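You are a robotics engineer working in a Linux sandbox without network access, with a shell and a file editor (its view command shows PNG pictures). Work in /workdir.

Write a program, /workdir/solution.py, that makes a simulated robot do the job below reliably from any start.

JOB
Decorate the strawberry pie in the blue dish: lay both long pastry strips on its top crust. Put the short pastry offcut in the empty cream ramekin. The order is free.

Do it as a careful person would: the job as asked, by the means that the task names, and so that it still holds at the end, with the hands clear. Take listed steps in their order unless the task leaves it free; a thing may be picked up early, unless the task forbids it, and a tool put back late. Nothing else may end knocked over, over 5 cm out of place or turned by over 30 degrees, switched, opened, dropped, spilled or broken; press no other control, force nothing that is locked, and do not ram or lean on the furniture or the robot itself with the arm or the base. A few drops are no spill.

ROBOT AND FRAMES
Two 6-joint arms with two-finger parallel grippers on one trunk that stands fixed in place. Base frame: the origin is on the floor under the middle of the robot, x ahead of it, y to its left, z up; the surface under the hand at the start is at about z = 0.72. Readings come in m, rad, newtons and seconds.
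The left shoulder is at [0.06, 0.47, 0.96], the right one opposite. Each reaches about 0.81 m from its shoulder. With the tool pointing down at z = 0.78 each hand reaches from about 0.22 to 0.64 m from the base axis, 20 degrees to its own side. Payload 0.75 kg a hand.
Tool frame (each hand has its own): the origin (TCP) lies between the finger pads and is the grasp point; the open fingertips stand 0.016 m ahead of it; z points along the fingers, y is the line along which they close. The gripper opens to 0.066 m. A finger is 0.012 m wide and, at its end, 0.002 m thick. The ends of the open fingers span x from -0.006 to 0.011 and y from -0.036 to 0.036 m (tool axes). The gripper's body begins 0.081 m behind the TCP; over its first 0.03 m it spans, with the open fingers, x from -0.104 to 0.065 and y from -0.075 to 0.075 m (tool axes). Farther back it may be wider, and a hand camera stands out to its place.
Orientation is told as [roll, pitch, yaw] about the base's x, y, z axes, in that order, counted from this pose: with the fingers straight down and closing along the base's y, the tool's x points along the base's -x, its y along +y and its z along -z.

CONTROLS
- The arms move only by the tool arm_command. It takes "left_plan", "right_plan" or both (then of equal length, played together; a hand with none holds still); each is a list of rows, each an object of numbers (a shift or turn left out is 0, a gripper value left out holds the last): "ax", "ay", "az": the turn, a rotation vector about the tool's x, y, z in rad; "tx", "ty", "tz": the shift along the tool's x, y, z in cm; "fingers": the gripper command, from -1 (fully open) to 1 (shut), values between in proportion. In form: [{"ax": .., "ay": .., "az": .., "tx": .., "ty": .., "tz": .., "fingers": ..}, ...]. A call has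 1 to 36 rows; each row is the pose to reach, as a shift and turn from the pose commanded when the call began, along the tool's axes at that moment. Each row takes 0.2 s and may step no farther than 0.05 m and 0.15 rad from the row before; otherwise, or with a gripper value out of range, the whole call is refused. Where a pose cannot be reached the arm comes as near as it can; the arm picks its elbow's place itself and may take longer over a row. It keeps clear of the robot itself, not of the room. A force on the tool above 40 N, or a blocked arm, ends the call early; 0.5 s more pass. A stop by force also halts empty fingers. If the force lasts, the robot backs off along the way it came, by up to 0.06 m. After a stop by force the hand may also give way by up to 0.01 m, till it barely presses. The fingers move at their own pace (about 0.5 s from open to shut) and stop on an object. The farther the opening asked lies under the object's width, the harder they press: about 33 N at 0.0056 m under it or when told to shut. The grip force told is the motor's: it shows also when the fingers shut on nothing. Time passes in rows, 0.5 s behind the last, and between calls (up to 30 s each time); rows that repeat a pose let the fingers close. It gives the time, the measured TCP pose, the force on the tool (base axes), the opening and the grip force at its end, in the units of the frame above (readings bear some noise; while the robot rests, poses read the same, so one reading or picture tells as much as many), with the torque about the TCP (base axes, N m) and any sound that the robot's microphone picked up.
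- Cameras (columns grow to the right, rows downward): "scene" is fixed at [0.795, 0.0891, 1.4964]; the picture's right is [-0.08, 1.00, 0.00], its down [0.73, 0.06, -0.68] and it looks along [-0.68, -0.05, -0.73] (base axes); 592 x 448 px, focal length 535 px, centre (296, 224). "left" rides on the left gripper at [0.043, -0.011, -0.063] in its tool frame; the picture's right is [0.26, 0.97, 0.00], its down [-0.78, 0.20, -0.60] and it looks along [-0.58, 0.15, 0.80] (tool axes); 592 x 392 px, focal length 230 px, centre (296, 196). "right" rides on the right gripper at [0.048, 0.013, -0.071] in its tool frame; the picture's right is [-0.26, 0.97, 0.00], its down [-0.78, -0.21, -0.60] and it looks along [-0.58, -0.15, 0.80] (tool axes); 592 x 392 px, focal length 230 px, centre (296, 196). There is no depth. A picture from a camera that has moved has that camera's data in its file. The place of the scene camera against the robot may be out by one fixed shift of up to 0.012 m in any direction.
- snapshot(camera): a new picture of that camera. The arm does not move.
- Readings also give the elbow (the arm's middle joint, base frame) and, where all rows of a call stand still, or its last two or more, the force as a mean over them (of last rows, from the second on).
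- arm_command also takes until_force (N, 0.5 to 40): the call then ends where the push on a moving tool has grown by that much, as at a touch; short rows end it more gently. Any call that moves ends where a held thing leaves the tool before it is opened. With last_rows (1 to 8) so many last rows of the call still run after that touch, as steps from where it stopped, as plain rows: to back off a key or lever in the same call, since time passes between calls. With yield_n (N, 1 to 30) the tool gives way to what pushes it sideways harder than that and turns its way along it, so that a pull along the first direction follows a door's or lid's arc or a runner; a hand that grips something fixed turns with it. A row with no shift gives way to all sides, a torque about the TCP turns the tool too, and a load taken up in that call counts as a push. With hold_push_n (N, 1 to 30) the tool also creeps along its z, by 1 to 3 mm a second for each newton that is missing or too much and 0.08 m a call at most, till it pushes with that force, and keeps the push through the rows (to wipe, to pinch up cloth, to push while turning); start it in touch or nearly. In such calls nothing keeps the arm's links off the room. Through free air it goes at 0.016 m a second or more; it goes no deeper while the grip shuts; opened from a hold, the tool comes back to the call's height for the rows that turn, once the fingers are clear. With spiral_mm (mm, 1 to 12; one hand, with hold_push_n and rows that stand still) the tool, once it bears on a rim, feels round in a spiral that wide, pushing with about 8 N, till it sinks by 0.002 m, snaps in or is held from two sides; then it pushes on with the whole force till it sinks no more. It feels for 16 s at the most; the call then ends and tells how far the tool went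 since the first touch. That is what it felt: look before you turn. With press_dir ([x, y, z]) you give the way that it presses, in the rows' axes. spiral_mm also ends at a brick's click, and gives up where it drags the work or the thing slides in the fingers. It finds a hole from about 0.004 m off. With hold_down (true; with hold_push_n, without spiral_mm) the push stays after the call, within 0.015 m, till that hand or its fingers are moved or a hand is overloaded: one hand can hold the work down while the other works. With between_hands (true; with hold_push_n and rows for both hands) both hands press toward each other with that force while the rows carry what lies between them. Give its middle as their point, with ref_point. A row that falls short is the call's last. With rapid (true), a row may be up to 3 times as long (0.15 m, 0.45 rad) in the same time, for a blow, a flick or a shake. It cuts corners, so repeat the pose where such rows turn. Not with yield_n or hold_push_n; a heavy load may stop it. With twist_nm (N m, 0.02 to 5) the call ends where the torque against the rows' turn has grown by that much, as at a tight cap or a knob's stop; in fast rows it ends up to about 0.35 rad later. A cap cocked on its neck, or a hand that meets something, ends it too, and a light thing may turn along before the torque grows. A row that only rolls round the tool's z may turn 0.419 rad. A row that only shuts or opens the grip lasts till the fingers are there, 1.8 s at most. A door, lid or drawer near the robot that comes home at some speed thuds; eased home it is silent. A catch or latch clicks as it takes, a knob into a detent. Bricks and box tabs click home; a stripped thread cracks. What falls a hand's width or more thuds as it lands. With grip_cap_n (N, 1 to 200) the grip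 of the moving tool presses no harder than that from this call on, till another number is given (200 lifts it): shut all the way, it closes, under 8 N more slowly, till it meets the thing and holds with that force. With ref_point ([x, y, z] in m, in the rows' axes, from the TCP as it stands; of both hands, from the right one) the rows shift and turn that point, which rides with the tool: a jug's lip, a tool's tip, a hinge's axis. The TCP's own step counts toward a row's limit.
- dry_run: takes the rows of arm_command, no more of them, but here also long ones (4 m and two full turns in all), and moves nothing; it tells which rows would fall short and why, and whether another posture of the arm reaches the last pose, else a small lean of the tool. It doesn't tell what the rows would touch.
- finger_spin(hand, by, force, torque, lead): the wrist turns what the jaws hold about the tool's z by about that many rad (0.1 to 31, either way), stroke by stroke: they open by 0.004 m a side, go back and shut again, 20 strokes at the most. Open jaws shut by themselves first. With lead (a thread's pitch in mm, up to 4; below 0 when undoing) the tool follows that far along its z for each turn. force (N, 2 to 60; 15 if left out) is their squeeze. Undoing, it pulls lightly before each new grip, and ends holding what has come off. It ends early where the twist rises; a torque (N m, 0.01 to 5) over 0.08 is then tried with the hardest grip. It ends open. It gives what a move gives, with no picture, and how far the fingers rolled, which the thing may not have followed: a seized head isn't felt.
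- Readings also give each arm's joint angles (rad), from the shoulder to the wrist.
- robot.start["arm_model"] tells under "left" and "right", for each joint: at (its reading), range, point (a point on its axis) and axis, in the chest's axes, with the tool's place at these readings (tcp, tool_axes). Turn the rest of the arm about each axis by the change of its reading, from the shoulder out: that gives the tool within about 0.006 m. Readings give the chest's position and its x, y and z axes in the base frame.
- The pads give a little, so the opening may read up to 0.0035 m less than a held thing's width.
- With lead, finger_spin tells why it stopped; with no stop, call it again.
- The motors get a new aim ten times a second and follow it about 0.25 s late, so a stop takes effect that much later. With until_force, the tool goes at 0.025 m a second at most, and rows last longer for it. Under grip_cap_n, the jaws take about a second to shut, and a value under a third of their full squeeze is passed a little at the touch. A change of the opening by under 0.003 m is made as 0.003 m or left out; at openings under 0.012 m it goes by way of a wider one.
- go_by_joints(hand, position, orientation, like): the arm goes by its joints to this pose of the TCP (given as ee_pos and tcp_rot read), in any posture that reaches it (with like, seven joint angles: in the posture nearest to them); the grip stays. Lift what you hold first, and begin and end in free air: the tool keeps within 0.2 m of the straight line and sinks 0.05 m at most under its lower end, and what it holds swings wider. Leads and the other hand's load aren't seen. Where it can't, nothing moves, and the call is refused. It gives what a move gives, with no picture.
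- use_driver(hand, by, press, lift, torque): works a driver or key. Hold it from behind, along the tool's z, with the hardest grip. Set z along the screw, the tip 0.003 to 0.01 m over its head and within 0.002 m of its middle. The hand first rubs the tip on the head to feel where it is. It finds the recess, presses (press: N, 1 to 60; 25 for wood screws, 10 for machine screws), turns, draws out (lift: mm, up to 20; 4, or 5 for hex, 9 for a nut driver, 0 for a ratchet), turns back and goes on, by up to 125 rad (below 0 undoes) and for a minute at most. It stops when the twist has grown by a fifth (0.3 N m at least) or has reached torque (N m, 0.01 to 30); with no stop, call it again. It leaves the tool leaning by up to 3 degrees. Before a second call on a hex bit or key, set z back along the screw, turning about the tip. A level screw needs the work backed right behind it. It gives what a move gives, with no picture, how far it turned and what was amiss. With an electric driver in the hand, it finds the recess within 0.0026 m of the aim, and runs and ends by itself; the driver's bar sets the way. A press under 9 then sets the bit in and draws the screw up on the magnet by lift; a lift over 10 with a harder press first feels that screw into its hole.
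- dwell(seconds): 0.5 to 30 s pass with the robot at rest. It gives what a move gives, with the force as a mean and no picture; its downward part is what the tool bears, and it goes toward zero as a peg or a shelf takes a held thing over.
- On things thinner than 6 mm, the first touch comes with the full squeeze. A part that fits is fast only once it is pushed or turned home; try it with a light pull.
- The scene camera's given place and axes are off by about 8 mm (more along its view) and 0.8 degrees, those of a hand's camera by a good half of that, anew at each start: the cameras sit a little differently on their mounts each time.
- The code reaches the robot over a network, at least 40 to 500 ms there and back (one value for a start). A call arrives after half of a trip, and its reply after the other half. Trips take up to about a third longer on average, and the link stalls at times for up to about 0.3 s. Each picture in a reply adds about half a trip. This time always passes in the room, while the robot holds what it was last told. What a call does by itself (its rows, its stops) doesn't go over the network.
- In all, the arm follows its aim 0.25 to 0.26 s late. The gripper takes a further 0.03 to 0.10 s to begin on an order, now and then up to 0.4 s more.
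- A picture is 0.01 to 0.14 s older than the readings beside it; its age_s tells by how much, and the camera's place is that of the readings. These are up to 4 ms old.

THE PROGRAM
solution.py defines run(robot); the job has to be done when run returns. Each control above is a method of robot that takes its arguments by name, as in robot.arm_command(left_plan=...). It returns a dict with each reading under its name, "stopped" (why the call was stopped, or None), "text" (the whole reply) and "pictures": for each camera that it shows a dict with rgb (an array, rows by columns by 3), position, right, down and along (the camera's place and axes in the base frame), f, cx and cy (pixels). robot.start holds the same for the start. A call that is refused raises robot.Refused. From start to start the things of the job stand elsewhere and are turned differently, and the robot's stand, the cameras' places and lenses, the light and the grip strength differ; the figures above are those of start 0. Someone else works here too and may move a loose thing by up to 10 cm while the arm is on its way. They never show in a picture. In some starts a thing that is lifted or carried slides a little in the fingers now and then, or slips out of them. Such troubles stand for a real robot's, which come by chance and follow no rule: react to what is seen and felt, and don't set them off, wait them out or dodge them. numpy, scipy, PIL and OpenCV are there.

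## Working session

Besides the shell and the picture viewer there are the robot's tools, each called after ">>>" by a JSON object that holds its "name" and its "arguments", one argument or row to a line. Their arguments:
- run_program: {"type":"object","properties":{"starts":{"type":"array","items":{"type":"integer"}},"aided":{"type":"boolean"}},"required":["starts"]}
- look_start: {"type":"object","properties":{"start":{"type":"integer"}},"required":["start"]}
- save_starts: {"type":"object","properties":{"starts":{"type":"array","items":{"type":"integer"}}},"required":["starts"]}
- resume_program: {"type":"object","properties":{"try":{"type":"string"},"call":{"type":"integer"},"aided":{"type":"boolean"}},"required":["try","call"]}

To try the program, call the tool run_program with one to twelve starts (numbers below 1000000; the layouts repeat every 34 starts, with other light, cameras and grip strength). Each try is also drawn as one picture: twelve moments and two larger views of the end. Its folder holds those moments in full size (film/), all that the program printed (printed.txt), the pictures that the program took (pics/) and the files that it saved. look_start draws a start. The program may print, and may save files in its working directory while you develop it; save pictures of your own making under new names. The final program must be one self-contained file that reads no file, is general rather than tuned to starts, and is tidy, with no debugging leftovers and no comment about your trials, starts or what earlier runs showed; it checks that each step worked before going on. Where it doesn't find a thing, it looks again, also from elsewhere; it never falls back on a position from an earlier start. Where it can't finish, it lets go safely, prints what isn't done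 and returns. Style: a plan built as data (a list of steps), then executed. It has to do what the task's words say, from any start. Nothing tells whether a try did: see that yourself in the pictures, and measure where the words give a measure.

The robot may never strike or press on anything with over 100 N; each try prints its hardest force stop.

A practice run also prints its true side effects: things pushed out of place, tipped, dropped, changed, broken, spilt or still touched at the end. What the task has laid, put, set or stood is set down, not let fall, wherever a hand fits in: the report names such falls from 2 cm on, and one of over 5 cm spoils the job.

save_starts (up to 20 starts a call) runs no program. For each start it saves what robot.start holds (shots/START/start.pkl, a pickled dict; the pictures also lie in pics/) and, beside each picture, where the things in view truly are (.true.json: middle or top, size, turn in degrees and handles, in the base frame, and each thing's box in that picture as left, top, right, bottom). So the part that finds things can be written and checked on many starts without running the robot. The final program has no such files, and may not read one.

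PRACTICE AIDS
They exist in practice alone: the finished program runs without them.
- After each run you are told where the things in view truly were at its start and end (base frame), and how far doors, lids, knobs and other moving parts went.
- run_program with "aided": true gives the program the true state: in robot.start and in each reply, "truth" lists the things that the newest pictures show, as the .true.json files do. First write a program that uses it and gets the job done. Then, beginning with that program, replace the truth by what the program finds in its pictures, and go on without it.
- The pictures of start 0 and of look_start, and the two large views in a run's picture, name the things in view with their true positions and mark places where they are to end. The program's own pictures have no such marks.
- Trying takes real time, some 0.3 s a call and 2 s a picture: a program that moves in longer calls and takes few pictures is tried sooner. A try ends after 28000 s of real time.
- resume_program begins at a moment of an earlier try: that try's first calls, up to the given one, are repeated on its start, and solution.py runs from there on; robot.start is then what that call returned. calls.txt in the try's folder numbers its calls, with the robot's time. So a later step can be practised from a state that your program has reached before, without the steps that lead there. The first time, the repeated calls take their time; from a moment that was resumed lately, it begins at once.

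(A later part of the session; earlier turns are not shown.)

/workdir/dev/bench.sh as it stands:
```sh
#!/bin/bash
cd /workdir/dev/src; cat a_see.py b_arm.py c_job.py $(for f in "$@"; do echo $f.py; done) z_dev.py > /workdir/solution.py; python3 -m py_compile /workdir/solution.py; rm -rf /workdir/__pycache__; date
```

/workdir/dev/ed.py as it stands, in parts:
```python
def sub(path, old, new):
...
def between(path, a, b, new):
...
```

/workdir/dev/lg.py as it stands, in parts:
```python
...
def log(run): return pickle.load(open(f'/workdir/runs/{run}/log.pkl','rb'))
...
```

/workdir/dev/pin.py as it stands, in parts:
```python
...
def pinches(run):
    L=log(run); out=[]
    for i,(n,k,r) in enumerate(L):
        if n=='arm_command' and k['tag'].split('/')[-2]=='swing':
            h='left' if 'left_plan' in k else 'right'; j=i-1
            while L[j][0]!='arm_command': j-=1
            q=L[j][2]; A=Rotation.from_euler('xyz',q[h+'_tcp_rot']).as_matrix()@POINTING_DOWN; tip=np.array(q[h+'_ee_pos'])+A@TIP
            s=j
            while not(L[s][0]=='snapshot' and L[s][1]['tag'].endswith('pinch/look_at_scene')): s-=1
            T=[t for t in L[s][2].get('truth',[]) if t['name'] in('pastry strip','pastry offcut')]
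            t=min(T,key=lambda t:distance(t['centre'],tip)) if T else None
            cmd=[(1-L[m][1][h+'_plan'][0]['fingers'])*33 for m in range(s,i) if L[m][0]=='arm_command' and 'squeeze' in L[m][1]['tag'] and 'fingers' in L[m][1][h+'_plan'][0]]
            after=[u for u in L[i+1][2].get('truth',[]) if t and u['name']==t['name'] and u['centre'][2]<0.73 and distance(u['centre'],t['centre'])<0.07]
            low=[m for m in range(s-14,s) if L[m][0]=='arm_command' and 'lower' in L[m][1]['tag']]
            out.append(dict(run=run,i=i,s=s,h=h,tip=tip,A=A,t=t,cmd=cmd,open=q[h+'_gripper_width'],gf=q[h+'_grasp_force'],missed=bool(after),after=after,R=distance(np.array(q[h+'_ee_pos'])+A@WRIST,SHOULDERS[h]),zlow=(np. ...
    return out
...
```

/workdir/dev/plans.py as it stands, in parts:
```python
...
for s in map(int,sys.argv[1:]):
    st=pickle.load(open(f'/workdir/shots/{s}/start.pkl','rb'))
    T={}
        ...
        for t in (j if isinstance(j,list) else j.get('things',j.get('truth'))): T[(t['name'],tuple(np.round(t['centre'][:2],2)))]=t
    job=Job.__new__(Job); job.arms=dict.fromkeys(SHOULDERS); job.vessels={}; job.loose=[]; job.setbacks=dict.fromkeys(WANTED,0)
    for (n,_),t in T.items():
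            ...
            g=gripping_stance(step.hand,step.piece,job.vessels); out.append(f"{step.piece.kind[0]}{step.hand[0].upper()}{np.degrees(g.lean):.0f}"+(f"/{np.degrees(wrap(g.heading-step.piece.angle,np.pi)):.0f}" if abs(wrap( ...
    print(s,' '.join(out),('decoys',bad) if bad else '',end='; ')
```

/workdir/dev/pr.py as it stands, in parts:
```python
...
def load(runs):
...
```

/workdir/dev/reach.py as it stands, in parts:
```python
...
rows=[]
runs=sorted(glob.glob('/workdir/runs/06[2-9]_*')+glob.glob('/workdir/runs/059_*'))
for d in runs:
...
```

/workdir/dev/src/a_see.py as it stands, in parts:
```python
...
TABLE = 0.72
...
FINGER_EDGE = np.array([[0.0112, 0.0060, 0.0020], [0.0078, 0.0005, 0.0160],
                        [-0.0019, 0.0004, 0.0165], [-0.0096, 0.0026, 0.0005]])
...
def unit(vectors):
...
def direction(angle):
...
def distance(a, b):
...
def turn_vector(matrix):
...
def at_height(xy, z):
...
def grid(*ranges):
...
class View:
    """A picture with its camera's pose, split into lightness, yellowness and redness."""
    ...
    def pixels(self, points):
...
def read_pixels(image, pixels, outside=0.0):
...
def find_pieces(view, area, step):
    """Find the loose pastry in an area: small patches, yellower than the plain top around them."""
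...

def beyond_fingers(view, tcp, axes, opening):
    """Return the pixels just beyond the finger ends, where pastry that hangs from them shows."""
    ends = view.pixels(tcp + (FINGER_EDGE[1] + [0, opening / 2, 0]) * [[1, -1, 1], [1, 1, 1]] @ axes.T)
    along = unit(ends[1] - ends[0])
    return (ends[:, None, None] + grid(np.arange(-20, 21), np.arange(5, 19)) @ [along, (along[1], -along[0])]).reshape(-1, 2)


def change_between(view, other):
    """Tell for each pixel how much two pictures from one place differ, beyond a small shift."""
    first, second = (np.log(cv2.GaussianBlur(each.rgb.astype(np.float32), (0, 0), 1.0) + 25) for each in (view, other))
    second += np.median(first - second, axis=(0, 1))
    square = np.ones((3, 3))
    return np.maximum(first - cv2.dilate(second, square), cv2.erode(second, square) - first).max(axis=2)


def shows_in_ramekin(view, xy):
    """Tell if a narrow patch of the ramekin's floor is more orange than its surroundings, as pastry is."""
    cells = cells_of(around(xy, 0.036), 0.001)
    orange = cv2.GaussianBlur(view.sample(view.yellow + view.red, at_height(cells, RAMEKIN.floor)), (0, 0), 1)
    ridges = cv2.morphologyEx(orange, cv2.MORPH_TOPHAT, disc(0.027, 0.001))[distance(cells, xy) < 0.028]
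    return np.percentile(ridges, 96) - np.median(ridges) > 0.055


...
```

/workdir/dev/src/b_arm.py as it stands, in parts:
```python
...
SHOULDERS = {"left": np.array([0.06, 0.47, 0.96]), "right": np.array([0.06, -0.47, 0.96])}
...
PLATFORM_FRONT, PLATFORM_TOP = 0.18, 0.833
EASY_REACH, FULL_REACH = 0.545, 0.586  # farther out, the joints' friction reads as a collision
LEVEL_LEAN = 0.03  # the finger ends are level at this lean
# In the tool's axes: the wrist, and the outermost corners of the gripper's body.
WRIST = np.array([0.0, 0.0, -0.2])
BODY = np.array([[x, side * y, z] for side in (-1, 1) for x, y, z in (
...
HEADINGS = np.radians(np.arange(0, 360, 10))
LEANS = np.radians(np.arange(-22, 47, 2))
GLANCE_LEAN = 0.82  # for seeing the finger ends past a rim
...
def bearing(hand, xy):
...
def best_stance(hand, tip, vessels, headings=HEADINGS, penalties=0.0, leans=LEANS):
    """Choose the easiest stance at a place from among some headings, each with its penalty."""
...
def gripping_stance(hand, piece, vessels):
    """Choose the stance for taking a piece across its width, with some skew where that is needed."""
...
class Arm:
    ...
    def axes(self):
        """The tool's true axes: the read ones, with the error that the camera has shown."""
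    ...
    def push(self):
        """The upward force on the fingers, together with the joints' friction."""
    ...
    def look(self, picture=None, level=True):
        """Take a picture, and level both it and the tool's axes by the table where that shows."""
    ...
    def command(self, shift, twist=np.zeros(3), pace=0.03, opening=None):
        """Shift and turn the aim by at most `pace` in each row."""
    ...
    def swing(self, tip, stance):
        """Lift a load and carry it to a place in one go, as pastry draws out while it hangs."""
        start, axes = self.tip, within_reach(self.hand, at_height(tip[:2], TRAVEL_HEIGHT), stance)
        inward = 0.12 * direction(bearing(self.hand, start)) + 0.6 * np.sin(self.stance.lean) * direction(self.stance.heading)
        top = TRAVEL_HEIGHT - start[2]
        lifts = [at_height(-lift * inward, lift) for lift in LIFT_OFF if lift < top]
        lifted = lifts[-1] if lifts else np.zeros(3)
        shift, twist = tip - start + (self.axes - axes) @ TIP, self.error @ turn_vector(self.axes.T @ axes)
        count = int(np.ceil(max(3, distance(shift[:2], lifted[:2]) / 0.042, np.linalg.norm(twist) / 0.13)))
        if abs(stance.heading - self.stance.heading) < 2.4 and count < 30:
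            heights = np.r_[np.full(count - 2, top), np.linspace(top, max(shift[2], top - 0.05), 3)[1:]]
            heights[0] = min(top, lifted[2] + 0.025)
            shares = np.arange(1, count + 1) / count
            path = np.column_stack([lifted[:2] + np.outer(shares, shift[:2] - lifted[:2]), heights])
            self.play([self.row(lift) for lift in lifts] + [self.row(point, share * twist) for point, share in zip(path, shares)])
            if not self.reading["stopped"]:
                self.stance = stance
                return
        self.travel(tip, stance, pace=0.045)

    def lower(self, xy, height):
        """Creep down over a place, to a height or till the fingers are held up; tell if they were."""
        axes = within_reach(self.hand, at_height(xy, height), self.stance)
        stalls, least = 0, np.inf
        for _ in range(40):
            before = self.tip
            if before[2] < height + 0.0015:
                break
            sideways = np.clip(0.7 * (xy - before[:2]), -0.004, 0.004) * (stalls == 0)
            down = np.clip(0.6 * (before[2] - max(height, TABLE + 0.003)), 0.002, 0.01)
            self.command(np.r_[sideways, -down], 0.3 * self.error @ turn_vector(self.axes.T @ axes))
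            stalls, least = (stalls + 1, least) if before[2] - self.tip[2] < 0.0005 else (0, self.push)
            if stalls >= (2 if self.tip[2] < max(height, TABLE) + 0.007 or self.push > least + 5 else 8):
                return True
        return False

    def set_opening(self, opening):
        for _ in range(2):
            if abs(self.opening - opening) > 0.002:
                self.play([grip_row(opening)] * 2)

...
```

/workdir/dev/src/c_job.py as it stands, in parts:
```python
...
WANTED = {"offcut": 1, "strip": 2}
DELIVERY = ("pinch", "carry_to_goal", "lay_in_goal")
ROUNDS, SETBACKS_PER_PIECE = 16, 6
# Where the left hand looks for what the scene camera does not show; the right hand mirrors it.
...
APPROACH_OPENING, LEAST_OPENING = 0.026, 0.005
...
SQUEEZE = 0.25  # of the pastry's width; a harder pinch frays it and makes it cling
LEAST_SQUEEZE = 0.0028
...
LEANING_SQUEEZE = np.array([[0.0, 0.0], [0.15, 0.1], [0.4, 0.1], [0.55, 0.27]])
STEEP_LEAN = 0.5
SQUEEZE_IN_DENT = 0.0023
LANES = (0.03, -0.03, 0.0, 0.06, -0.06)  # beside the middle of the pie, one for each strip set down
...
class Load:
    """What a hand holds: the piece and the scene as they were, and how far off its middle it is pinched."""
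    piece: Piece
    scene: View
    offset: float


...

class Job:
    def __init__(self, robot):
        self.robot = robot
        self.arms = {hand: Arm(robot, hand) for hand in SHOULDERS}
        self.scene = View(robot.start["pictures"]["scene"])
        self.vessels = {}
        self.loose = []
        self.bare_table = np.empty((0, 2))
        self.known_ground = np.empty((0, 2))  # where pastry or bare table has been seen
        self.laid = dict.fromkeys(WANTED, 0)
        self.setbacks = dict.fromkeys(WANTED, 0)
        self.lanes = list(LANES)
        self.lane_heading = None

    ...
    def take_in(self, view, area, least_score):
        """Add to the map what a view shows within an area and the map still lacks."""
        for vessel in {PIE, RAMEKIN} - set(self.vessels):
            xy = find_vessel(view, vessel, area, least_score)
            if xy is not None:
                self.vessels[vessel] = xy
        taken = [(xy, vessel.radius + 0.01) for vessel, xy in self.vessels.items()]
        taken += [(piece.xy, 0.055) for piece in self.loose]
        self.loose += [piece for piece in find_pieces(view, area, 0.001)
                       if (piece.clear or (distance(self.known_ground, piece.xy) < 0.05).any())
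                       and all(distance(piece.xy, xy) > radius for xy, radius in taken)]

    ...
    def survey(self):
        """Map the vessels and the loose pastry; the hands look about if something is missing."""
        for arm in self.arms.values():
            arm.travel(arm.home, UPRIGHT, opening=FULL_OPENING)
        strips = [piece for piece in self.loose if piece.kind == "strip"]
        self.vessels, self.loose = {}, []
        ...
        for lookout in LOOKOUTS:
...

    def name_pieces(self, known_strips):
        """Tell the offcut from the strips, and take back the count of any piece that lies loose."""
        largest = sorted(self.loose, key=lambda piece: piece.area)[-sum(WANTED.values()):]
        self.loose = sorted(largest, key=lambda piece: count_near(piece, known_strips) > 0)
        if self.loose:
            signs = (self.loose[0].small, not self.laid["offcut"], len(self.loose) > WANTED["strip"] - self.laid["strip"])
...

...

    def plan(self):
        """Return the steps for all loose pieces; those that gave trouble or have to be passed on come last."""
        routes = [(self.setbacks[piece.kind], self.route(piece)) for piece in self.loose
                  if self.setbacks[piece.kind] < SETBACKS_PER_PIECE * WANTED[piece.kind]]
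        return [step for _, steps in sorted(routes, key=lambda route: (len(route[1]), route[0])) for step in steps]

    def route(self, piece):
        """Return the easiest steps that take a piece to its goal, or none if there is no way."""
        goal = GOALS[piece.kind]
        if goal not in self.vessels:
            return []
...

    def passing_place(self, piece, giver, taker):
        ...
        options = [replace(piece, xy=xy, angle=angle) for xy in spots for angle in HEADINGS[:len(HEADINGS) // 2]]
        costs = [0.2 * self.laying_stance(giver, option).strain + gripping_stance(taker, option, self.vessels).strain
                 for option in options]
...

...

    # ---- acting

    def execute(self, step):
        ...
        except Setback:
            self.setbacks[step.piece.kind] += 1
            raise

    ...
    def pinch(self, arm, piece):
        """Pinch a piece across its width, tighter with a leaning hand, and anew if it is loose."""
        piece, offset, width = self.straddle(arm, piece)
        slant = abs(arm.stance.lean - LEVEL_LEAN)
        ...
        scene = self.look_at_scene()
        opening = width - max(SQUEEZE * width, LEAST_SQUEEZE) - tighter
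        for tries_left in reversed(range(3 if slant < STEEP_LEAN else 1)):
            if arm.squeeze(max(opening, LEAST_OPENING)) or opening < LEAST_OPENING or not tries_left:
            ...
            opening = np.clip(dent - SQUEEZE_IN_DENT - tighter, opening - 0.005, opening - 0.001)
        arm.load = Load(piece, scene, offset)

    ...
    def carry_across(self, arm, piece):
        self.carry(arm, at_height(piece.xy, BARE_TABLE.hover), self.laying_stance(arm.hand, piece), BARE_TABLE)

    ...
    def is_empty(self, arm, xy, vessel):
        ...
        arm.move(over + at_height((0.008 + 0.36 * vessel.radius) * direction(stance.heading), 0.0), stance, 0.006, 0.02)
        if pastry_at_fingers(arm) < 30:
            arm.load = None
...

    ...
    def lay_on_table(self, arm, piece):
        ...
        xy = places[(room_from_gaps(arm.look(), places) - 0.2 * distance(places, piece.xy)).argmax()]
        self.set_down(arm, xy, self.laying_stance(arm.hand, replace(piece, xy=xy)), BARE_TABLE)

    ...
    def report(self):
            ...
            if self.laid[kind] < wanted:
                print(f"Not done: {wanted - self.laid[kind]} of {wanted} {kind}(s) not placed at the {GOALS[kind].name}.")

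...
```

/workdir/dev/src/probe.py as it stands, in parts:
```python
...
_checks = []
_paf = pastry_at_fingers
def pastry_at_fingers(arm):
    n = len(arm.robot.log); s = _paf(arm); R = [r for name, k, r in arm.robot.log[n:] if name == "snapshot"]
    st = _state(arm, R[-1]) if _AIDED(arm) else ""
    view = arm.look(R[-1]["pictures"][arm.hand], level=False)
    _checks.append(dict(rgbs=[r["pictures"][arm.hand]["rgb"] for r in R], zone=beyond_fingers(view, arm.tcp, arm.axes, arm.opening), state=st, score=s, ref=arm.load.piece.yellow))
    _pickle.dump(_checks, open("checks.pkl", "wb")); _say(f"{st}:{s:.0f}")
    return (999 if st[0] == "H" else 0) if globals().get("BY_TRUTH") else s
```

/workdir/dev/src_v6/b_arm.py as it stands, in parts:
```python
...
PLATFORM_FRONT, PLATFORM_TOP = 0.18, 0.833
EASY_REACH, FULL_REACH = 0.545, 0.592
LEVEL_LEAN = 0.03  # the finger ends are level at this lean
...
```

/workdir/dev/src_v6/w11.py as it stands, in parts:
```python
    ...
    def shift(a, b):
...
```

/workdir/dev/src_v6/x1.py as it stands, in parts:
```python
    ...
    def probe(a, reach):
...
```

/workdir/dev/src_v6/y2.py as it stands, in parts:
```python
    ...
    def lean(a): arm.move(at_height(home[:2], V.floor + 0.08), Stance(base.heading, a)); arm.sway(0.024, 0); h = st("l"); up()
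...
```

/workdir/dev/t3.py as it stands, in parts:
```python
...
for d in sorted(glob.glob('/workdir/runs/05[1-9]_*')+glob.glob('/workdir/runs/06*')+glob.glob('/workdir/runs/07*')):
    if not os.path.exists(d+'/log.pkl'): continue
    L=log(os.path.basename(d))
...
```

View /workdir/dev/view/a.png

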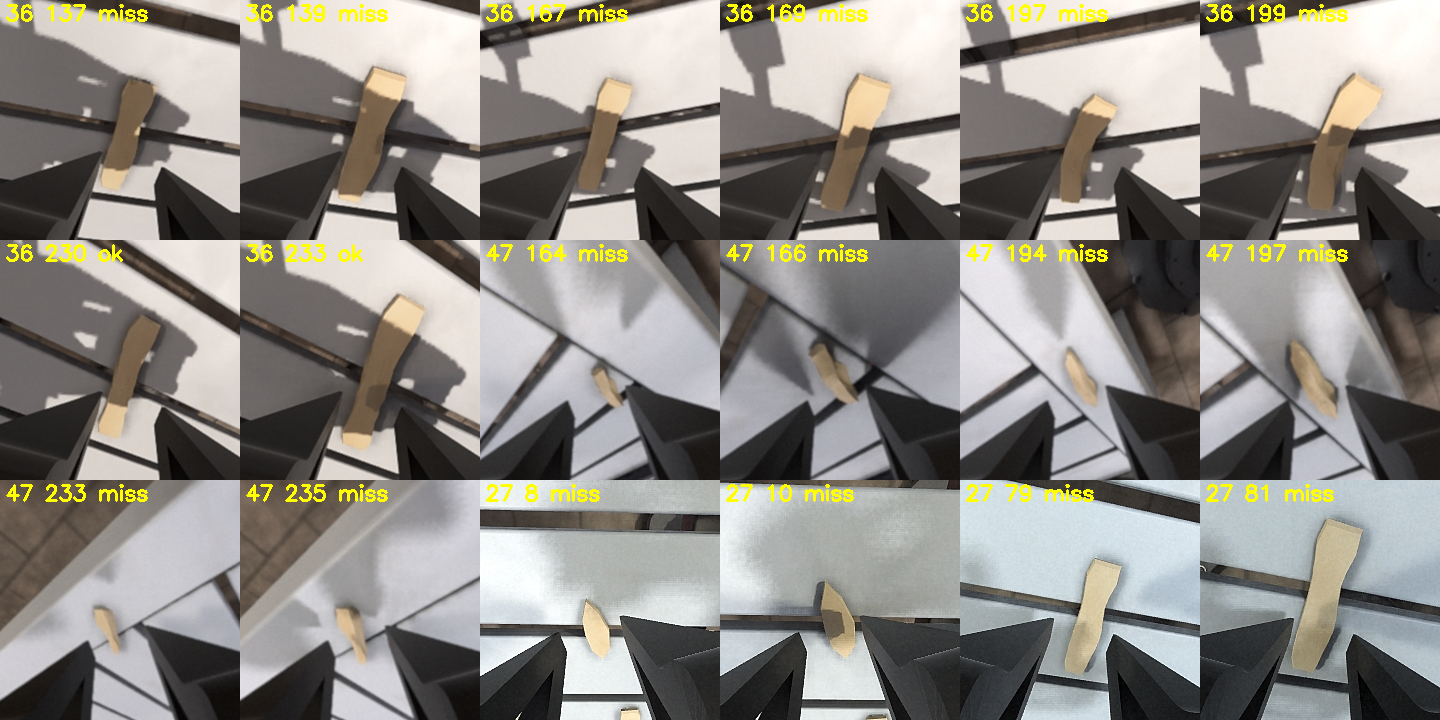

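```bash
cd /workdir && cat > dev/t6.py <<'E'
import sys; sys.path.insert(0,'/workdir/dev')
from pin import *
rows=[]
for d in sorted(glob.glob('/workdir/runs/059_*')+glob.glob('/workdir/runs/06[2456789]_*')):
    run=os.path.basename(d)
    if not os.path.exists(d+'/log.pkl'): continue
    L=log(run)
    try: PP=pinches(run)
    except Exception as e: print(run,e); continue
    for p in PP:
        h=p['h']; m=p['s']-2; seq=[]
        while L[m][0]=='arm_command' and 'lower' in L[m][1]['tag']: seq.insert(0,L[m][2]); m-=1
        z=np.array([q[h+'_ee_pos'][2] for q in seq]); F=np.array([q[h+'_wrist_force'][2] for q in seq])
        if len(F)<3: continue
        rows.append((run[1:].replace('start',''),p['missed'],F[-1]-np.median(F[:2]),F[-1]-F.min(),F[-1],(p['tip'][2]-p['zlow'])*1000,p['R'],abs(np.degrees(np.arcsin(p['A'][2,0]))),np.round(F).astype(int).tolist(),len(p['cmd'])))
rows.sort(key=lambda r:r[2])
for r in rows:
    if r[1] or r[2]<4: print(r[0],'MISS' if r[1] else 'ok  ','dF %.1f %.1f F %.1f sink %.1f R%.0f l%.0f'%(r[2],r[3],r[4],r[5],r[6]*1000,r[7]),r[8],r[9])
dF=np.array([r[2] for r in rows]); ms=np.array([r[1] for r in rows]); lv=np.array([r[7]<10 for r in rows])
for a,b in((-9,2),(2,4),(4,6),(6,8),(8,30)): m=lv&(dF>=a)&(dF<b); print(a,b,m.sum(),ms[m].sum())
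E
python3 dev/t6.py
```

```text
65_40 ok   dF -5.6 0.0 F 3.2 sink 0.1 R578 l47 [9, 9, 9, 3] 1
62_4 ok   dF -2.0 1.4 F 3.7 sink 0.0 R584 l41 [6, 6, 6, 4, 6, 4, 3, 2, 2, 4] 1
64_13 ok   dF -2.0 1.4 F 3.8 sink 0.2 R583 l42 [5, 6, 4, 6, 3, 5, 4, 2, 3, 5, 5, 4] 1
62_4 MISS dF -1.7 3.3 F 5.3 sink -0.2 R582 l43 [8, 6, 2, 4, 4, 4, 3, 4, 3, 3, 2, 5] 2
62_4 MISS dF -1.5 0.8 F 4.2 sink 0.0 R583 l41 [6, 5, 5, 6, 4, 3, 5, 5, 3, 4, 4] 1
65_36 MISS dF -1.5 0.6 F 4.1 sink -1.7 R580 l3 [7, 4, 4, 4] 1
62_11 ok   dF -1.3 0.6 F 2.8 sink -1.3 R595 l0 [5, 4, 2, 3, 3] 1
62_4 MISS dF -1.1 0.9 F 4.1 sink 0.4 R583 l41 [6, 5, 4, 4, 5, 4, 3, 5, 4, 4] 1
64_6 ok   dF -0.7 2.3 F 4.4 sink 0.4 R583 l43 [6, 4, 4, 3, 4, 2, 2, 4, 3, 4, 4] 1
65_47 ok   dF -0.3 1.3 F 5.2 sink 0.3 R577 l47 [7, 4, 4, 5, 5, 6, 5] 1
65_36 MISS dF -0.2 0.8 F 4.5 sink -1.4 R586 l0 [4, 6, 4, 4, 4] 1
62_1 ok   dF 0.5 2.7 F 5.7 sink -0.1 R520 l1 [5, 6, 6, 3, 6] 1
62_4 ok   dF 0.8 0.9 F 6.6 sink -0.1 R585 l29 [6, 6, 6, 6, 8, 7] 1
65_36 ok   dF 1.1 2.2 F 6.3 sink 0.0 R511 l3 [5, 5, 4, 8, 8, 6] 2
65_47 MISS dF 1.3 1.9 F 6.2 sink -0.8 R563 l18 [5, 4, 5, 5, 4, 6] 2
59_2 ok   dF 1.6 3.9 F 6.6 sink 0.0 R596 l2 [5, 5, 5, 5, 3, 4, 7] 1
62_13 ok   dF 1.6 2.9 F 6.1 sink 0.1 R583 l42 [5, 4, 6, 3, 4, 3, 4, 4, 6] 1
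62_13 MISS dF 1.8 2.4 F 4.7 sink 0.4 R583 l43 [4, 2, 6, 3, 3, 2, 4, 5] 1
64_28 ok   dF 1.8 3.0 F 6.0 sink 0.0 R594 l0 [4, 4, 4, 5, 3, 7, 6, 6] 2
62_13 ok   dF 1.9 2.2 F 6.1 sink -0.3 R589 l24 [4, 4, 6] 1
64_4 MISS dF 2.0 2.8 F 4.7 sink 0.2 R584 l41 [2, 3, 4, 2, 5, 3, 2, 5] 1
65_36 MISS dF 2.0 3.9 F 7.4 sink -0.2 R574 l3 [5, 5, 7, 5, 4, 6, 7, 7] 1
65_51 ok   dF 2.1 2.3 F 6.9 sink -0.3 R575 l17 [5, 5, 5, 6, 7] 1
64_4 MISS dF 2.2 3.3 F 7.0 sink -0.1 R585 l39 [4, 5, 4, 4, 4, 4, 5, 9, 6, 7] 1
62_4 ok   dF 2.3 2.8 F 7.4 sink 1.5 R592 l24 [5, 6, 6, 7] 1
64_13 ok   dF 2.6 3.6 F 7.1 sink -0.2 R573 l17 [5, 4, 5, 7, 7] 2
62_14 ok   dF 2.7 5.3 F 7.7 sink 0.5 R595 l1 [5, 5, 2, 4, 7, 8] 1
64_13 ok   dF 2.7 3.3 F 8.5 sink 0.2 R574 l21 [5, 6, 6, 8] 1
65_36 ok   dF 2.8 5.7 F 8.8 sink 0.1 R560 l1 [6, 6, 6, 5, 5, 3, 7, 9] 1
59_9 ok   dF 2.8 3.7 F 8.0 sink 0.1 R534 l2 [5, 5, 4, 7, 9, 8] 1
65_27 ok   dF 2.9 4.0 F 7.9 sink -0.6 R534 l3 [5, 5, 6, 4, 4, 6, 8] 2
59_0 ok   dF 3.0 5.4 F 9.2 sink 0.1 R529 l1 [6, 6, 4, 4, 7, 10, 9] 1
59_9 ok   dF 3.1 3.6 F 5.9 sink 0.1 R596 l4 [3, 3, 3, 3, 2, 8, 5, 6] 1
64_6 ok   dF 3.2 7.8 F 8.9 sink -0.2 R579 l28 [6, 5, 5, 2, 1, 7, 7, 7, 9] 2
64_13 ok   dF 3.3 3.3 F 9.4 sink -0.3 R584 l25 [6, 6, 8, 9] 1
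64_31 ok   dF 3.4 4.2 F 8.8 sink 0.0 R557 l2 [5, 6, 5, 6, 6, 5, 9] 1
64_4 ok   dF 3.4 3.9 F 7.8 sink 2.0 R575 l16 [5, 4, 6, 8] 2
64_28 ok   dF 3.6 6.4 F 9.2 sink -0.2 R533 l1 [5, 6, 4, 4, 3, 6, 8, 9] 2
64_6 ok   dF 3.6 5.5 F 7.5 sink 0.9 R580 l24 [6, 2, 6, 8, 8] 2
59_2 ok   dF 3.7 4.3 F 8.4 sink -0.1 R509 l4 [5, 4, 4, 8, 7, 8] 1
64_30 ok   dF 3.7 4.9 F 7.7 sink 0.0 R589 l2 [5, 3, 4, 3, 5, 8] 1
64_4 ok   dF 3.7 4.9 F 8.5 sink 0.4 R586 l24 [6, 4, 5, 6, 8] 2
62_14 ok   dF 3.8 4.9 F 8.4 sink -0.1 R531 l1 [4, 5, 5, 5, 4, 4, 7, 8] 1
62_12 MISS dF 3.8 5.5 F 6.7 sink 0.0 R593 l2 [5, 1, 2, 5, 7] 1
65_26 ok   dF 3.9 6.2 F 8.2 sink 0.0 R573 l12 [2, 7, 8] 1
64_29 ok   dF 4.0 4.3 F 9.2 sink 1.0 R589 l6 [6, 5, 6, 7, 9] 2
64_27 MISS dF 5.6 6.0 F 10.1 sink 0.2 R587 l4 [4, 5, 4, 6, 9, 10] 1
62_14 MISS dF 5.8 6.4 F 10.4 sink -0.1 R529 l1 [5, 4, 5, 5, 5, 7, 9, 10] 3
65_47 MISS dF 6.4 7.1 F 13.8 sink -0.3 R576 l21 [7, 8, 9, 14] 1
64_27 MISS dF 6.5 7.1 F 11.6 sink -0.1 R510 l3 [6, 4, 8, 7, 12] 1
65_47 MISS dF 11.2 14.4 F 19.6 sink -0.2 R577 l29 [5, 12, 14, 20] 1
62_8 MISS dF 25.0 25.9 F 32.9 sink 0.5 R239 l3 [8, 8, 7, 7, 23, 33] 3
-9 2 7 2
2 4 14 2
4 6 19 2
6 8 16 1
8 30 19 1
```

```bash
cd /workdir && python3 - <<'E'
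import sys; sys.path.insert(0,'dev')
from ed import *
between(A,'def beyond_fingers','def shows_in_ramekin','''def beyond_fingers(view, tcp, axes, opening):
    """Return the pixels just beyond the finger ends, where pastry that hangs from them shows."""
    ends = view.pixels(tcp + (FINGER_EDGE[1] + [0, opening / 2, 0]) * [[1, -1, 1], [1, 1, 1]] @ axes.T)
    along = unit(ends[1] - ends[0])
    return (ends[:, None, None] + grid(np.arange(-30, 31), np.arange(5, 12)) @ [along, (along[1], -along[0])]).reshape(-1, 2)


def change_between(view, other):
    """Tell for each pixel how much two pictures from one place differ, beyond a small shift."""
    first, second = (np.log(cv2.GaussianBlur(each.rgb.astype(np.float32), (0, 0), 0.8) + 25) for each in (view, other))
    second += np.median(first - second, axis=(0, 1))
    square = np.ones((3, 3))
    return np.max([np.maximum(a - cv2.dilate(b, square), cv2.erode(b, square) - a)
                   for a, b in ((first, second), (second, first))], axis=(0, 3))


''')
sub(B,'0.545, 0.586','0.545, 0.59')
sub(B,'np.arange(-22, 47, 2)','np.arange(-22, 51, 2)')
sub(B,'''        inward = 0.12 * direction(bearing(self.hand, start)) + 0.6 * np.sin(self.stance.lean) * direction(self.stance.heading)
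''','''        inward = (0.5 if self.stance.lean > STEEP_LEAN else 0.1) * direction(bearing(self.hand, start))
''')
sub(B,'''LEVEL_LEAN = 0.03  # the finger ends are level at this lean
''','''LEVEL_LEAN = 0.03  # the finger ends are level at this lean
STEEP_LEAN = 0.57
''')
sub(C,'STEEP_LEAN = 0.5\n','')
between(B,'        stalls, least = 0','    def set_opening','''        stalls, pushes = 0, []
        for _ in range(40):
            before = self.tip
            if before[2] < height + 0.0015:
                break
            sideways = np.clip(0.7 * (xy - before[:2]), -0.004, 0.004) * (stalls == 0)
            down = np.clip(0.6 * (before[2] - max(height, TABLE + 0.003)), 0.002, 0.01 if stalls == 0 else 0.002)
            self.command(np.r_[sideways, -down], 0.3 * self.error @ turn_vector(self.axes.T @ axes))
            stalls = stalls + 1 if before[2] - self.tip[2] < 0.0006 else 0
            pushes.append(self.push)
            # Friction alone can stall the joints for a while, but it does not raise the push.
            bearing_down = self.push > min(np.median(pushes[:3]), 6) + 4
            if stalls >= (2 if bearing_down else 5 if self.tip[2] < max(height, TABLE) + 0.008 else 9):
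                return True
        return False

''')
between(C,'def pastry_at_fingers','class Job','''def pastry_at_fingers(arm):
    """Tell if pastry shows at the finger ends.

    In a pinch it is known by its colour. Open fingers are moved between two pictures instead:
    even a thread that clings moves with them, while the background stays.
    """
    opening = arm.opening
    if opening < APPROACH_OPENING - 0.003:
        view = arm.look(level=False)
        signs, least = view.yellow > arm.load.piece.yellow - 0.08, 80
    else:
        arm.set_opening(opening + 0.012)
        other = arm.look(level=False)
        arm.set_opening(opening)
        view = arm.look(level=False)
        signs, least = change_between(view, other) > 0.1, 20
    return read_pixels(signs.astype(float), beyond_fingers(view, arm.tcp, arm.axes, arm.opening)).sum() > least


def count_near(xy, places, radius):
    return int(sum(distance(np.reshape(places, (-1, 2)), xy) < radius))


''')
sub(C,'        if pastry_at_fingers(arm) < 30:','        if not pastry_at_fingers(arm):')
sub(C,'''        self.known_ground = np.empty((0, 2))  # where pastry or bare table has been seen
''','''        self.known_ground = np.empty((0, 2))  # where pastry or bare table has been seen
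        self.trouble_spots = []  # where a piece lay when a step with it failed
''')
sub(C,'''        self.setbacks = dict.fromkeys(WANTED, 0)
''','')
sub(C,'''        self.loose += [piece for piece in find_pieces(view, area, 0.001)
                       if (piece.clear or (distance(self.known_ground, piece.xy) < 0.05).any())
''','''        self.loose += [piece for piece in find_pieces(view, area, 0.001)
                       if (piece.clear or view is self.scene and count_near(piece.xy, self.known_ground, 0.05))
''')
sub(C,'strips = [piece for piece in self.loose if','strips = [piece.xy for piece in self.loose if')
sub(C,'''        largest = sorted(self.loose, key=lambda piece: piece.area)[-sum(WANTED.values()):]
        self.loose = sorted(largest, key=lambda piece: count_near(piece, known_strips) > 0)
''','''        likeliest = sorted(self.loose, key=lambda piece: (piece.clear, piece.area))[-sum(WANTED.values()):]
        self.loose = sorted(likeliest, key=lambda piece: (count_near(piece.xy, known_strips, 0.035) > 0, piece.area))
''')
between(C,'    def plan(self)','    def route','''    def plan(self):
        """Return the steps for all loose pieces; those that have to be passed on or gave trouble come last."""
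        routes = [self.route(piece) or self.route(given_benefit(piece))
                  for piece in sorted(self.loose, key=self.setbacks_with) if self.setbacks_with(piece) < MOST_SETBACKS]
        return [step for steps in sorted(routes, key=len) for step in steps]

    def setbacks_with(self, piece):
        return count_near(piece.xy, self.trouble_spots, 0.06)

''')
sub(C,'def pastry_at_fingers','''def given_benefit(piece):
    """Return a piece as near to a shoulder as the scene camera's error allows."""
    hand = min(SHOULDERS, key=lambda hand: distance(piece.xy, SHOULDERS[hand][:2]))
    return replace(piece, xy=piece.xy - SCENE_ERROR * direction(bearing(hand, piece.xy)))


def pastry_at_fingers''')
sub(C,'ROUNDS, SETBACKS_PER_PIECE = 16, 6','ROUNDS, MOST_SETBACKS = 16, 6\nSCENE_ERROR = 0.04')
sub(C,'            self.setbacks[step.piece.kind] += 1\n','            self.trouble_spots.append(step.piece.xy)\n')
sub(C,'''    """What a hand holds: the piece and the scene as they were, and how far off its middle it is pinched."""
    piece: Piece
    scene: View
    offset: float
''','''    """What a hand holds: the piece and the scene as they were, the pinch's offset from its middle, and its lean."""
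    piece: Piece
    scene: View
    offset: float
    lean: float
''')
sub(C,'Load(piece, scene, offset)','Load(piece, scene, offset, arm.stance.lean)')
sub(C,'''        """Pinch a piece across its width, tighter with a leaning hand, and anew if it is loose."""
''','''        """Pinch a piece across its width: tighter with a leaning hand or after a miss, and anew if it is loose."""
        misses = self.setbacks_with(piece)
''')
sub(C,'''        opening = width - max(SQUEEZE * width, LEAST_SQUEEZE) - tighter
''','''        opening = width - max(SQUEEZE * width, LEAST_SQUEEZE) - tighter - 0.0012 * misses
''')
between(C,'        costs = [0.2 * self.laying','    # ---- acting','''        lean = gripping_stance(giver, piece, self.vessels).lean
        costs = [0.2 * self.laying_stance(giver, option, lean).strain + gripping_stance(taker, option, self.vessels).strain
                 for option in options]
        return options[np.argmin(costs)] if np.isfinite(costs).any() else None

    def laying_stance(self, hand, piece, lean):
        """Choose the stance for laying a piece on the table; with the lean of its pinch it lands flat."""
        tip, headings = at_height(piece.xy, TABLE), [piece.angle, piece.angle + np.pi]
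        stance = best_stance(hand, tip, self.vessels, headings, leans=[lean])
        if np.isfinite(stance.strain):
            return stance
        stance = best_stance(hand, tip, self.vessels, headings)
        return replace(stance, strain=stance.strain + 50)

''')
s=open(C).read()
s=s.replace('self.laying_stance(arm.hand, piece)','self.laying_stance(arm.hand, piece, arm.load.lean)').replace('self.laying_stance(arm.hand, replace(piece, xy=xy))','self.laying_stance(arm.hand, replace(piece, xy=xy), arm.load.lean)')
s=s.replace('not placed at the','not seen to lie at the')
open(C,'w').write(s)
P='/workdir/dev/src/probe.py'
sub(P,'''    _checks.append(dict(rgbs''','''    zone = beyond_fingers(view, arm.tcp, arm.axes, arm.opening); hit = s
    s = read_pixels((change_between(view, View(R[0]["pictures"][arm.hand])) > 0.1 if len(R) > 1 else view.yellow > arm.load.piece.yellow - 0.08).astype(float), zone).sum()
    _checks.append(dict(rgbs''')
sub(P,'''return (999 if st[0] == "H" else 0) if globals().get("BY_TRUTH") else s''','return hit')
sub('/workdir/dev/plans.py',"job.setbacks=dict.fromkeys(WANTED,0)","job.trouble_spots=[]")
sub('/workdir/dev/plans.py',"    st=pickle.load","    if not glob.glob(f'/workdir/shots/{s}/start.pkl'): continue\n    st=pickle.load")
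sub('/workdir/dev/plans.py',"    print(s,' '.join(out)","    if len(sys.argv)<4: print([(p.kind,p.xy,round(np.degrees(p.angle)),round(np.degrees(bearing('left',p.xy))),[round(distance(p.xy,S[:2]),3) for S in SHOULDERS.values()]) for p in job.loose],[(V.name,xy,[round(distance(xy,S[:2]),3) for S in SHOULDERS.values()]) for V,xy in job.vessels.items()],[(st.action,st.piece.xy.round(3),round(np.degrees(st.piece.angle))) for st in job.plan() if st.action=='lay_on_table'])\n    print(s,' '.join(out)")
E
dev/build.sh; python3 dev/plans.py 10 13;  python3 dev/plans.py $(seq 40 67) $(seq 100 159) | tr ';' '\n' | grep -E "decoys|/"
```

```text
1126 /workdir/solution.py
[('offcut', array([0.742, 0.007]), 144, -34, [np.float64(0.824), np.float64(0.832)]), ('strip', array([0.651, 0.055]), 144, -35, [np.float64(0.722), np.float64(0.791)]), ('strip', array([0.717, 0.13 ]), -47, -27, [np.float64(0.74), np.float64(0.89)])] [('ramekin', array([ 0.723, -0.198]), [np.float64(0.941), np.float64(0.717)]), ('pie', array([0.451, 0.287]), [np.float64(0.432), np.float64(0.852)])] []
10 sL42 sL50/10 ; [('offcut', array([0.671, 0.077]), 145, -33, [np.float64(0.726), np.float64(0.82)]), ('strip', array([0.581, 0.126]), 143, -33, [np.float64(0.624), np.float64(0.792)]), ('strip', array([0.646, 0.201]), -47, -25, [np.float64(0.645), np.float64(0.891)])] [('ramekin', array([ 0.647, -0.142]), [np.float64(0.848), np.float64(0.672)]), ('pie', array([0.38 , 0.358]), [np.float64(0.339), np.float64(0.888)])] [('lay_on_table', array([0.447, 0.009]), 70)]
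13 sL16 sL22 oL42 oR16 ;  44 sL42 sL50/10 
 112 sL42 sL50/10 
 142 sL18 sL22 oL42 oR18/-10 
 146 sL42 sL50/10 
```

```bash
cd /workdir && dev/bench.sh probe
```

```text
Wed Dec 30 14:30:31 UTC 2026
```

>>> {"name": "run_program", "arguments": {
  "starts": [38,47,51,52,74,42,76,44],
  "aided": true
}}

```text
start 38: the program ran to its end; ended at 280 s after 255 calls; force stops 0; side effects: none; picture: runs/066_start38/film.png
truly, at the start (base frame, m): pastry offcut middle [0.671, 0.077, 0.722]; ramekin middle [0.615, -0.098, 0.743], turned 6.0 degrees; pastry strip middle [0.581, 0.125, 0.722]; strawberry pie middle [0.378, 0.36, 0.753]; pastry strip middle [0.646, 0.201, 0.722]; pie dish middle [0.38, 0.358, 0.751], turned 45.0 degrees; baking sheet middle [0.396, 0.368, 0.729], turned 45.0 degrees
truly, at the end (base frame, m): pastry offcut middle [0.597, -0.065, 0.735]; ramekin middle [0.581, -0.054, 0.743], turned 4.0 degrees; pastry strip middle [0.364, 0.335, 0.782]; strawberry pie middle [0.378, 0.36, 0.753]; pastry strip middle [0.43, 0.411, 0.777]; pie dish middle [0.38, 0.358, 0.751], turned 45.0 degrees; baking sheet middle [0.396, 0.368, 0.729], turned 45.0 degrees
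s65L l24 16.8 >10.9! >8.2 >p H43 H101:81 w f53^6:0 ok
s58L l16 13.4 >8.7 >p H32 f45^15:0 ok
o67L l42 14.4 >6.9! >t H34 H32:291 w f37:0 o43R l16 18.9 >12.3 >r H53 f35:18 ok
calls 256 real 874

start 47: the program ran to its end; ended at 400 s after 351 calls; force stops 1, the hardest at 40 N; side effects: none; picture: runs/066_start47/film.png
truly, at the start (base frame, m): pastry offcut middle [0.671, 0.077, 0.722]; ramekin middle [0.647, -0.142, 0.743], turned -91.0 degrees; pastry strip middle [0.581, 0.126, 0.722]; strawberry pie middle [0.378, 0.36, 0.753]; pastry strip middle [0.646, 0.201, 0.722]; pie dish middle [0.38, 0.358, 0.751], turned 45.0 degrees; baking sheet middle [0.396, 0.368, 0.729], turned 45.0 degrees
truly, at the end (base frame, m): pastry offcut middle [0.573, -0.095, 0.757]; ramekin middle [0.638, -0.152, 0.743], turned -92.0 degrees; pastry strip middle [0.379, 0.336, 0.779]; strawberry pie middle [0.378, 0.36, 0.753]; pastry strip middle [0.476, 0.39, 0.777]; pie dish middle [0.38, 0.358, 0.751], turned 45.0 degrees; baking sheet middle [0.396, 0.368, 0.729], turned 45.0 degrees
s65L l24 17.4 >11.3 >p H40 H109:11 ok
s58L l16 13.4 >8.7 gone:0 Setback: the strip did not come up.
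s57L l16 15.0 >8.5! >5.0! >p H49 f68^9:0 ok
o67L l42 14.3 >6.9! gone:0 Setback: the offcut did not come up.
o68L l44 11.5 >5.5 >t H44 f43:86 w f43:2 o47R l18 9.5 >5.0 >r H44   STOP 314 ['is_empty', 'move', 'play'] stopped in row 2 (right hand): the force on the tool passed its limit at 40 N (the readings are from after the stop); the commanded pose is now the measured one
Setback: the right hand ran into something.
gone:0 Not done: 1 of 1 offcut(s) not seen to lie at the ramekin.
calls 352 real 1052

start 51: the program ran to its end; ended at 262 s after 218 calls; force stops 0; side effects: none; picture: runs/066_start51/film.png
truly, at the start (base frame, m): pastry offcut middle [0.671, 0.077, 0.722]; ramekin middle [0.57, -0.103, 0.743], turned -26.0 degrees; pastry strip middle [0.581, 0.125, 0.722]; strawberry pie middle [0.378, 0.36, 0.753]; pastry strip middle [0.646, 0.201, 0.722]; pie dish middle [0.38, 0.358, 0.751], turned 45.0 degrees; baking sheet middle [0.396, 0.368, 0.729], turned 45.0 degrees
truly, at the end (base frame, m): pastry offcut middle [0.63, 0.083, 0.724]; ramekin middle [0.57, -0.103, 0.743], turned -26.0 degrees; pastry strip middle [0.366, 0.331, 0.783]; strawberry pie middle [0.378, 0.36, 0.753]; pastry strip middle [0.389, 0.368, 0.779]; pie dish middle [0.38, 0.358, 0.751], turned 45.0 degrees; baking sheet middle [0.396, 0.368, 0.729], turned 45.0 degrees
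s65L l24 16.9 >11.0 >p H44 f61^8:0 ok
s58L l16 13.1 >8.5 >p H32 f46^16:2 ok
o68L l42 14.3 >6.9 gone:0 Setback: the offcut did not come up.
o68L l42 13.1 >6.3! gone:291 >t gone gone:0 Setback: the offcut is not where it was.
Not done: 1 of 1 offcut(s) not seen to lie at the ramekin.
calls 219 real 568

start 52: the program ran to its end; ended at 586 s after 410 calls; force stops 1, the hardest at 40 N; side effects: none; picture: runs/066_start52/film.png
truly, at the start (base frame, m): pastry offcut middle [0.671, 0.077, 0.722]; ramekin middle [0.624, -0.102, 0.743], turned -125.0 degrees; pastry strip middle [0.581, 0.125, 0.722]; strawberry pie middle [0.378, 0.36, 0.753]; pastry strip middle [0.646, 0.201, 0.722]; pie dish middle [0.38, 0.358, 0.751], turned 45.0 degrees; baking sheet middle [0.396, 0.368, 0.729], turned 45.0 degrees
truly, at the end (base frame, m): pastry offcut middle [0.617, -0.117, 0.732]; ramekin middle [0.613, -0.108, 0.743], turned -125.0 degrees; pastry strip middle [0.366, 0.317, 0.782]; strawberry pie middle [0.378, 0.36, 0.753]; pastry strip middle [0.396, 0.363, 0.78]; pie dish middle [0.38, 0.358, 0.751], turned 45.0 degrees; baking sheet middle [0.396, 0.368, 0.729], turned 45.0 degrees
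s65L l22 16.8 >10.9 >p H33 f43^13:0 ok
s58L l16 13.7 >8.9! >5.0! >p H43 f54^16:3 ok
o68L l44 14.0 >6.7! gone:0 Setback: the offcut did not come up.
o68L l42 12.1 >5.8 >t H44 f26:0 o44R l20 9.6 >5.0 gone:0 Setback: the offcut did not come up.
o42R l20 9.1 >5.0   STOP 312 ['is_empty', 'move', 'play'] stopped in row 4 (right hand): the force on the tool passed its limit at 40 N (the readings are from after the stop); the commanded pose is now the measured one
Setback: the right hand ran into something.
f28:0 o41R l20 14.1 >5.5 >r H29 gone:0 ok
calls 411 real 1152

start 74: the program ran to its end; ended at 315 s after 246 calls; force stops 0; side effects: none; picture: runs/066_start74/film.png
truly, at the start (base frame, m): pastry offcut middle [0.671, 0.077, 0.722]; ramekin middle [0.684, -0.159, 0.743], turned 76.0 degrees; pastry strip middle [0.581, 0.125, 0.722]; strawberry pie middle [0.378, 0.36, 0.753]; pastry strip middle [0.646, 0.201, 0.722]; pie dish middle [0.38, 0.358, 0.751], turned 45.0 degrees; baking sheet middle [0.396, 0.368, 0.729], turned 45.0 degrees
truly, at the end (base frame, m): pastry offcut middle [0.451, -0.02, 0.726]; ramekin middle [0.684, -0.159, 0.743], turned 76.0 degrees; pastry strip middle [0.4, 0.381, 0.783]; strawberry pie middle [0.378, 0.36, 0.753]; pastry strip middle [0.385, 0.338, 0.782]; pie dish middle [0.38, 0.358, 0.751], turned 45.0 degrees; baking sheet middle [0.396, 0.368, 0.729], turned 45.0 degrees
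s64L l22 16.8 >10.9! >9.9 gone:0 Setback: the strip did not come up.
s57L l16 13.2 >8.6! >6.8 >p H29 gone:0 ok
s64L l22 16.0 >9.2 >p H50 f47^18:0 ok
o66L l42 13.9 >6.7 >t H45 f25:0 o45R l18 11.6 >7.5 gone:0 Setback: the offcut did not come up.
  return _methods._mean(a, axis=axis, dtype=dtype,
  ret = ret.dtype.type(ret / rcount)
Not done: 1 of 1 offcut(s) not seen to lie at the ramekin.
calls 247 real 722

start 42: the program ran to its end; ended at 211 s after 177 calls; force stops 0; side effects: none; picture: runs/066_start42/film.png
truly, at the start (base frame, m): pastry offcut middle [0.289, -0.388, 0.722]; ramekin middle [0.242, -0.154, 0.743], turned 97.0 degrees; pastry strip middle [0.337, -0.298, 0.722]; strawberry pie middle [0.572, -0.095, 0.753]; pastry strip middle [0.413, -0.364, 0.722]; pie dish middle [0.57, -0.097, 0.751], turned -45.0 degrees; baking sheet middle [0.58, -0.113, 0.729], turned -45.0 degrees
truly, at the end (base frame, m): ramekin middle [0.248, -0.157, 0.743], turned 95.0 degrees; pastry strip middle [0.606, -0.108, 0.782]; strawberry pie middle [0.572, -0.095, 0.753]; pastry strip middle [0.565, -0.061, 0.778]; pie dish middle [0.57, -0.097, 0.751], turned -45.0 degrees; baking sheet middle [0.58, -0.113, 0.729], turned -45.0 degrees
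o32R 14.6 >10.9 >r H33 f36:0 ok
s43R 16.7 >12.5! >10.2 >p H46 f53^10:0 ok
s36R 13.4 >10.0! >5.0! >p H39 f55^16:0 ok
calls 178 real 631

start 76: the program ran to its end; ended at 228 s after 149 calls; force stops 0; side effects: none; picture: runs/066_start76/film.png
truly, at the start (base frame, m): pastry offcut middle [0.289, -0.388, 0.722]; ramekin middle [0.242, -0.154, 0.743], turned 97.0 degrees; pastry strip middle [0.337, -0.298, 0.722]; strawberry pie middle [0.572, -0.096, 0.753]; pastry strip middle [0.413, -0.364, 0.722]; glass measuring jug middle [0.601, -0.671, 0.779], turned -135.0 degrees; spatula middle [0.473, -0.804, 0.827], turned 151.0 degrees; pie dish middle [0.57, -0.098, 0.751], turned -45.0 degrees; baking sheet middle [0.58, -0.113, 0.729], turned -45.0 degrees
truly, at the end (base frame, m): pastry offcut middle [0.248, -0.153, 0.73]; ramekin middle [0.246, -0.158, 0.743], turned 98.0 degrees; pastry strip middle [0.629, -0.092, 0.779]; strawberry pie middle [0.572, -0.096, 0.753]; pastry strip middle [0.597, -0.053, 0.778]; glass measuring jug middle [0.601, -0.671, 0.779], turned -135.0 degrees; spatula middle [0.473, -0.804, 0.827], turned 151.0 degrees; pie dish middle [0.57, -0.098, 0.751], turned -45.0 degrees; baking sheet middle [0.58, -0.113, 0.729], turned -45.0 degrees
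o27R 13.8 >10.3 >r H35 f37:0 ok
s40R 17.0 >12.7 >p H51 f62^10:0 ok
s32R 14.8 >11.0 >p H36 f48^15:0 ok
calls 150 real 674

start 44: the program ran to its end; ended at 465 s after 342 calls; force stops 0; side effects: none; picture: runs/066_start44/film.png
truly, at the start (base frame, m): pastry offcut middle [0.742, 0.007, 0.722]; ramekin middle [0.723, -0.198, 0.743], turned 124.0 degrees; pastry strip middle [0.651, 0.055, 0.722]; strawberry pie middle [0.449, 0.289, 0.753]; pastry strip middle [0.717, 0.13, 0.722]; pie dish middle [0.451, 0.287, 0.751], turned 45.0 degrees; baking sheet middle [0.467, 0.297, 0.729], turned 45.0 degrees
truly, at the end (base frame, m): pastry offcut middle [0.742, 0.007, 0.722]; ramekin middle [0.723, -0.198, 0.743], turned 124.0 degrees; pastry strip middle [0.442, 0.249, 0.782]; strawberry pie middle [0.451, 0.286, 0.754]; pastry strip middle [0.546, 0.222, 0.775]; pie dish middle [0.447, 0.291, 0.751], turned 44.0 degrees; baking sheet middle [0.466, 0.297, 0.729], turned 45.0 degrees
s69L l50 20.9 >10.1! >p gone gone:0 Setback: the strip does not show at the pie.
s60L l24 26.5 >17.2 gone:0 Setback: the strip did not come up.
s65L l40 13.4 >6.4 >p H56 f44^17:0 ok
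s58L l22 37.0 >22.8 f44^18:0 Setback: the strip did not come up.
s58L l-20 20.3 >10.8! >8.9! >7.9 H218:510 >p gone H253:325 w f50^14:38 w f53^14:8 ok
Not done: 1 of 1 offcut(s) not seen to lie at the ramekin.
calls 343 real 1247
```

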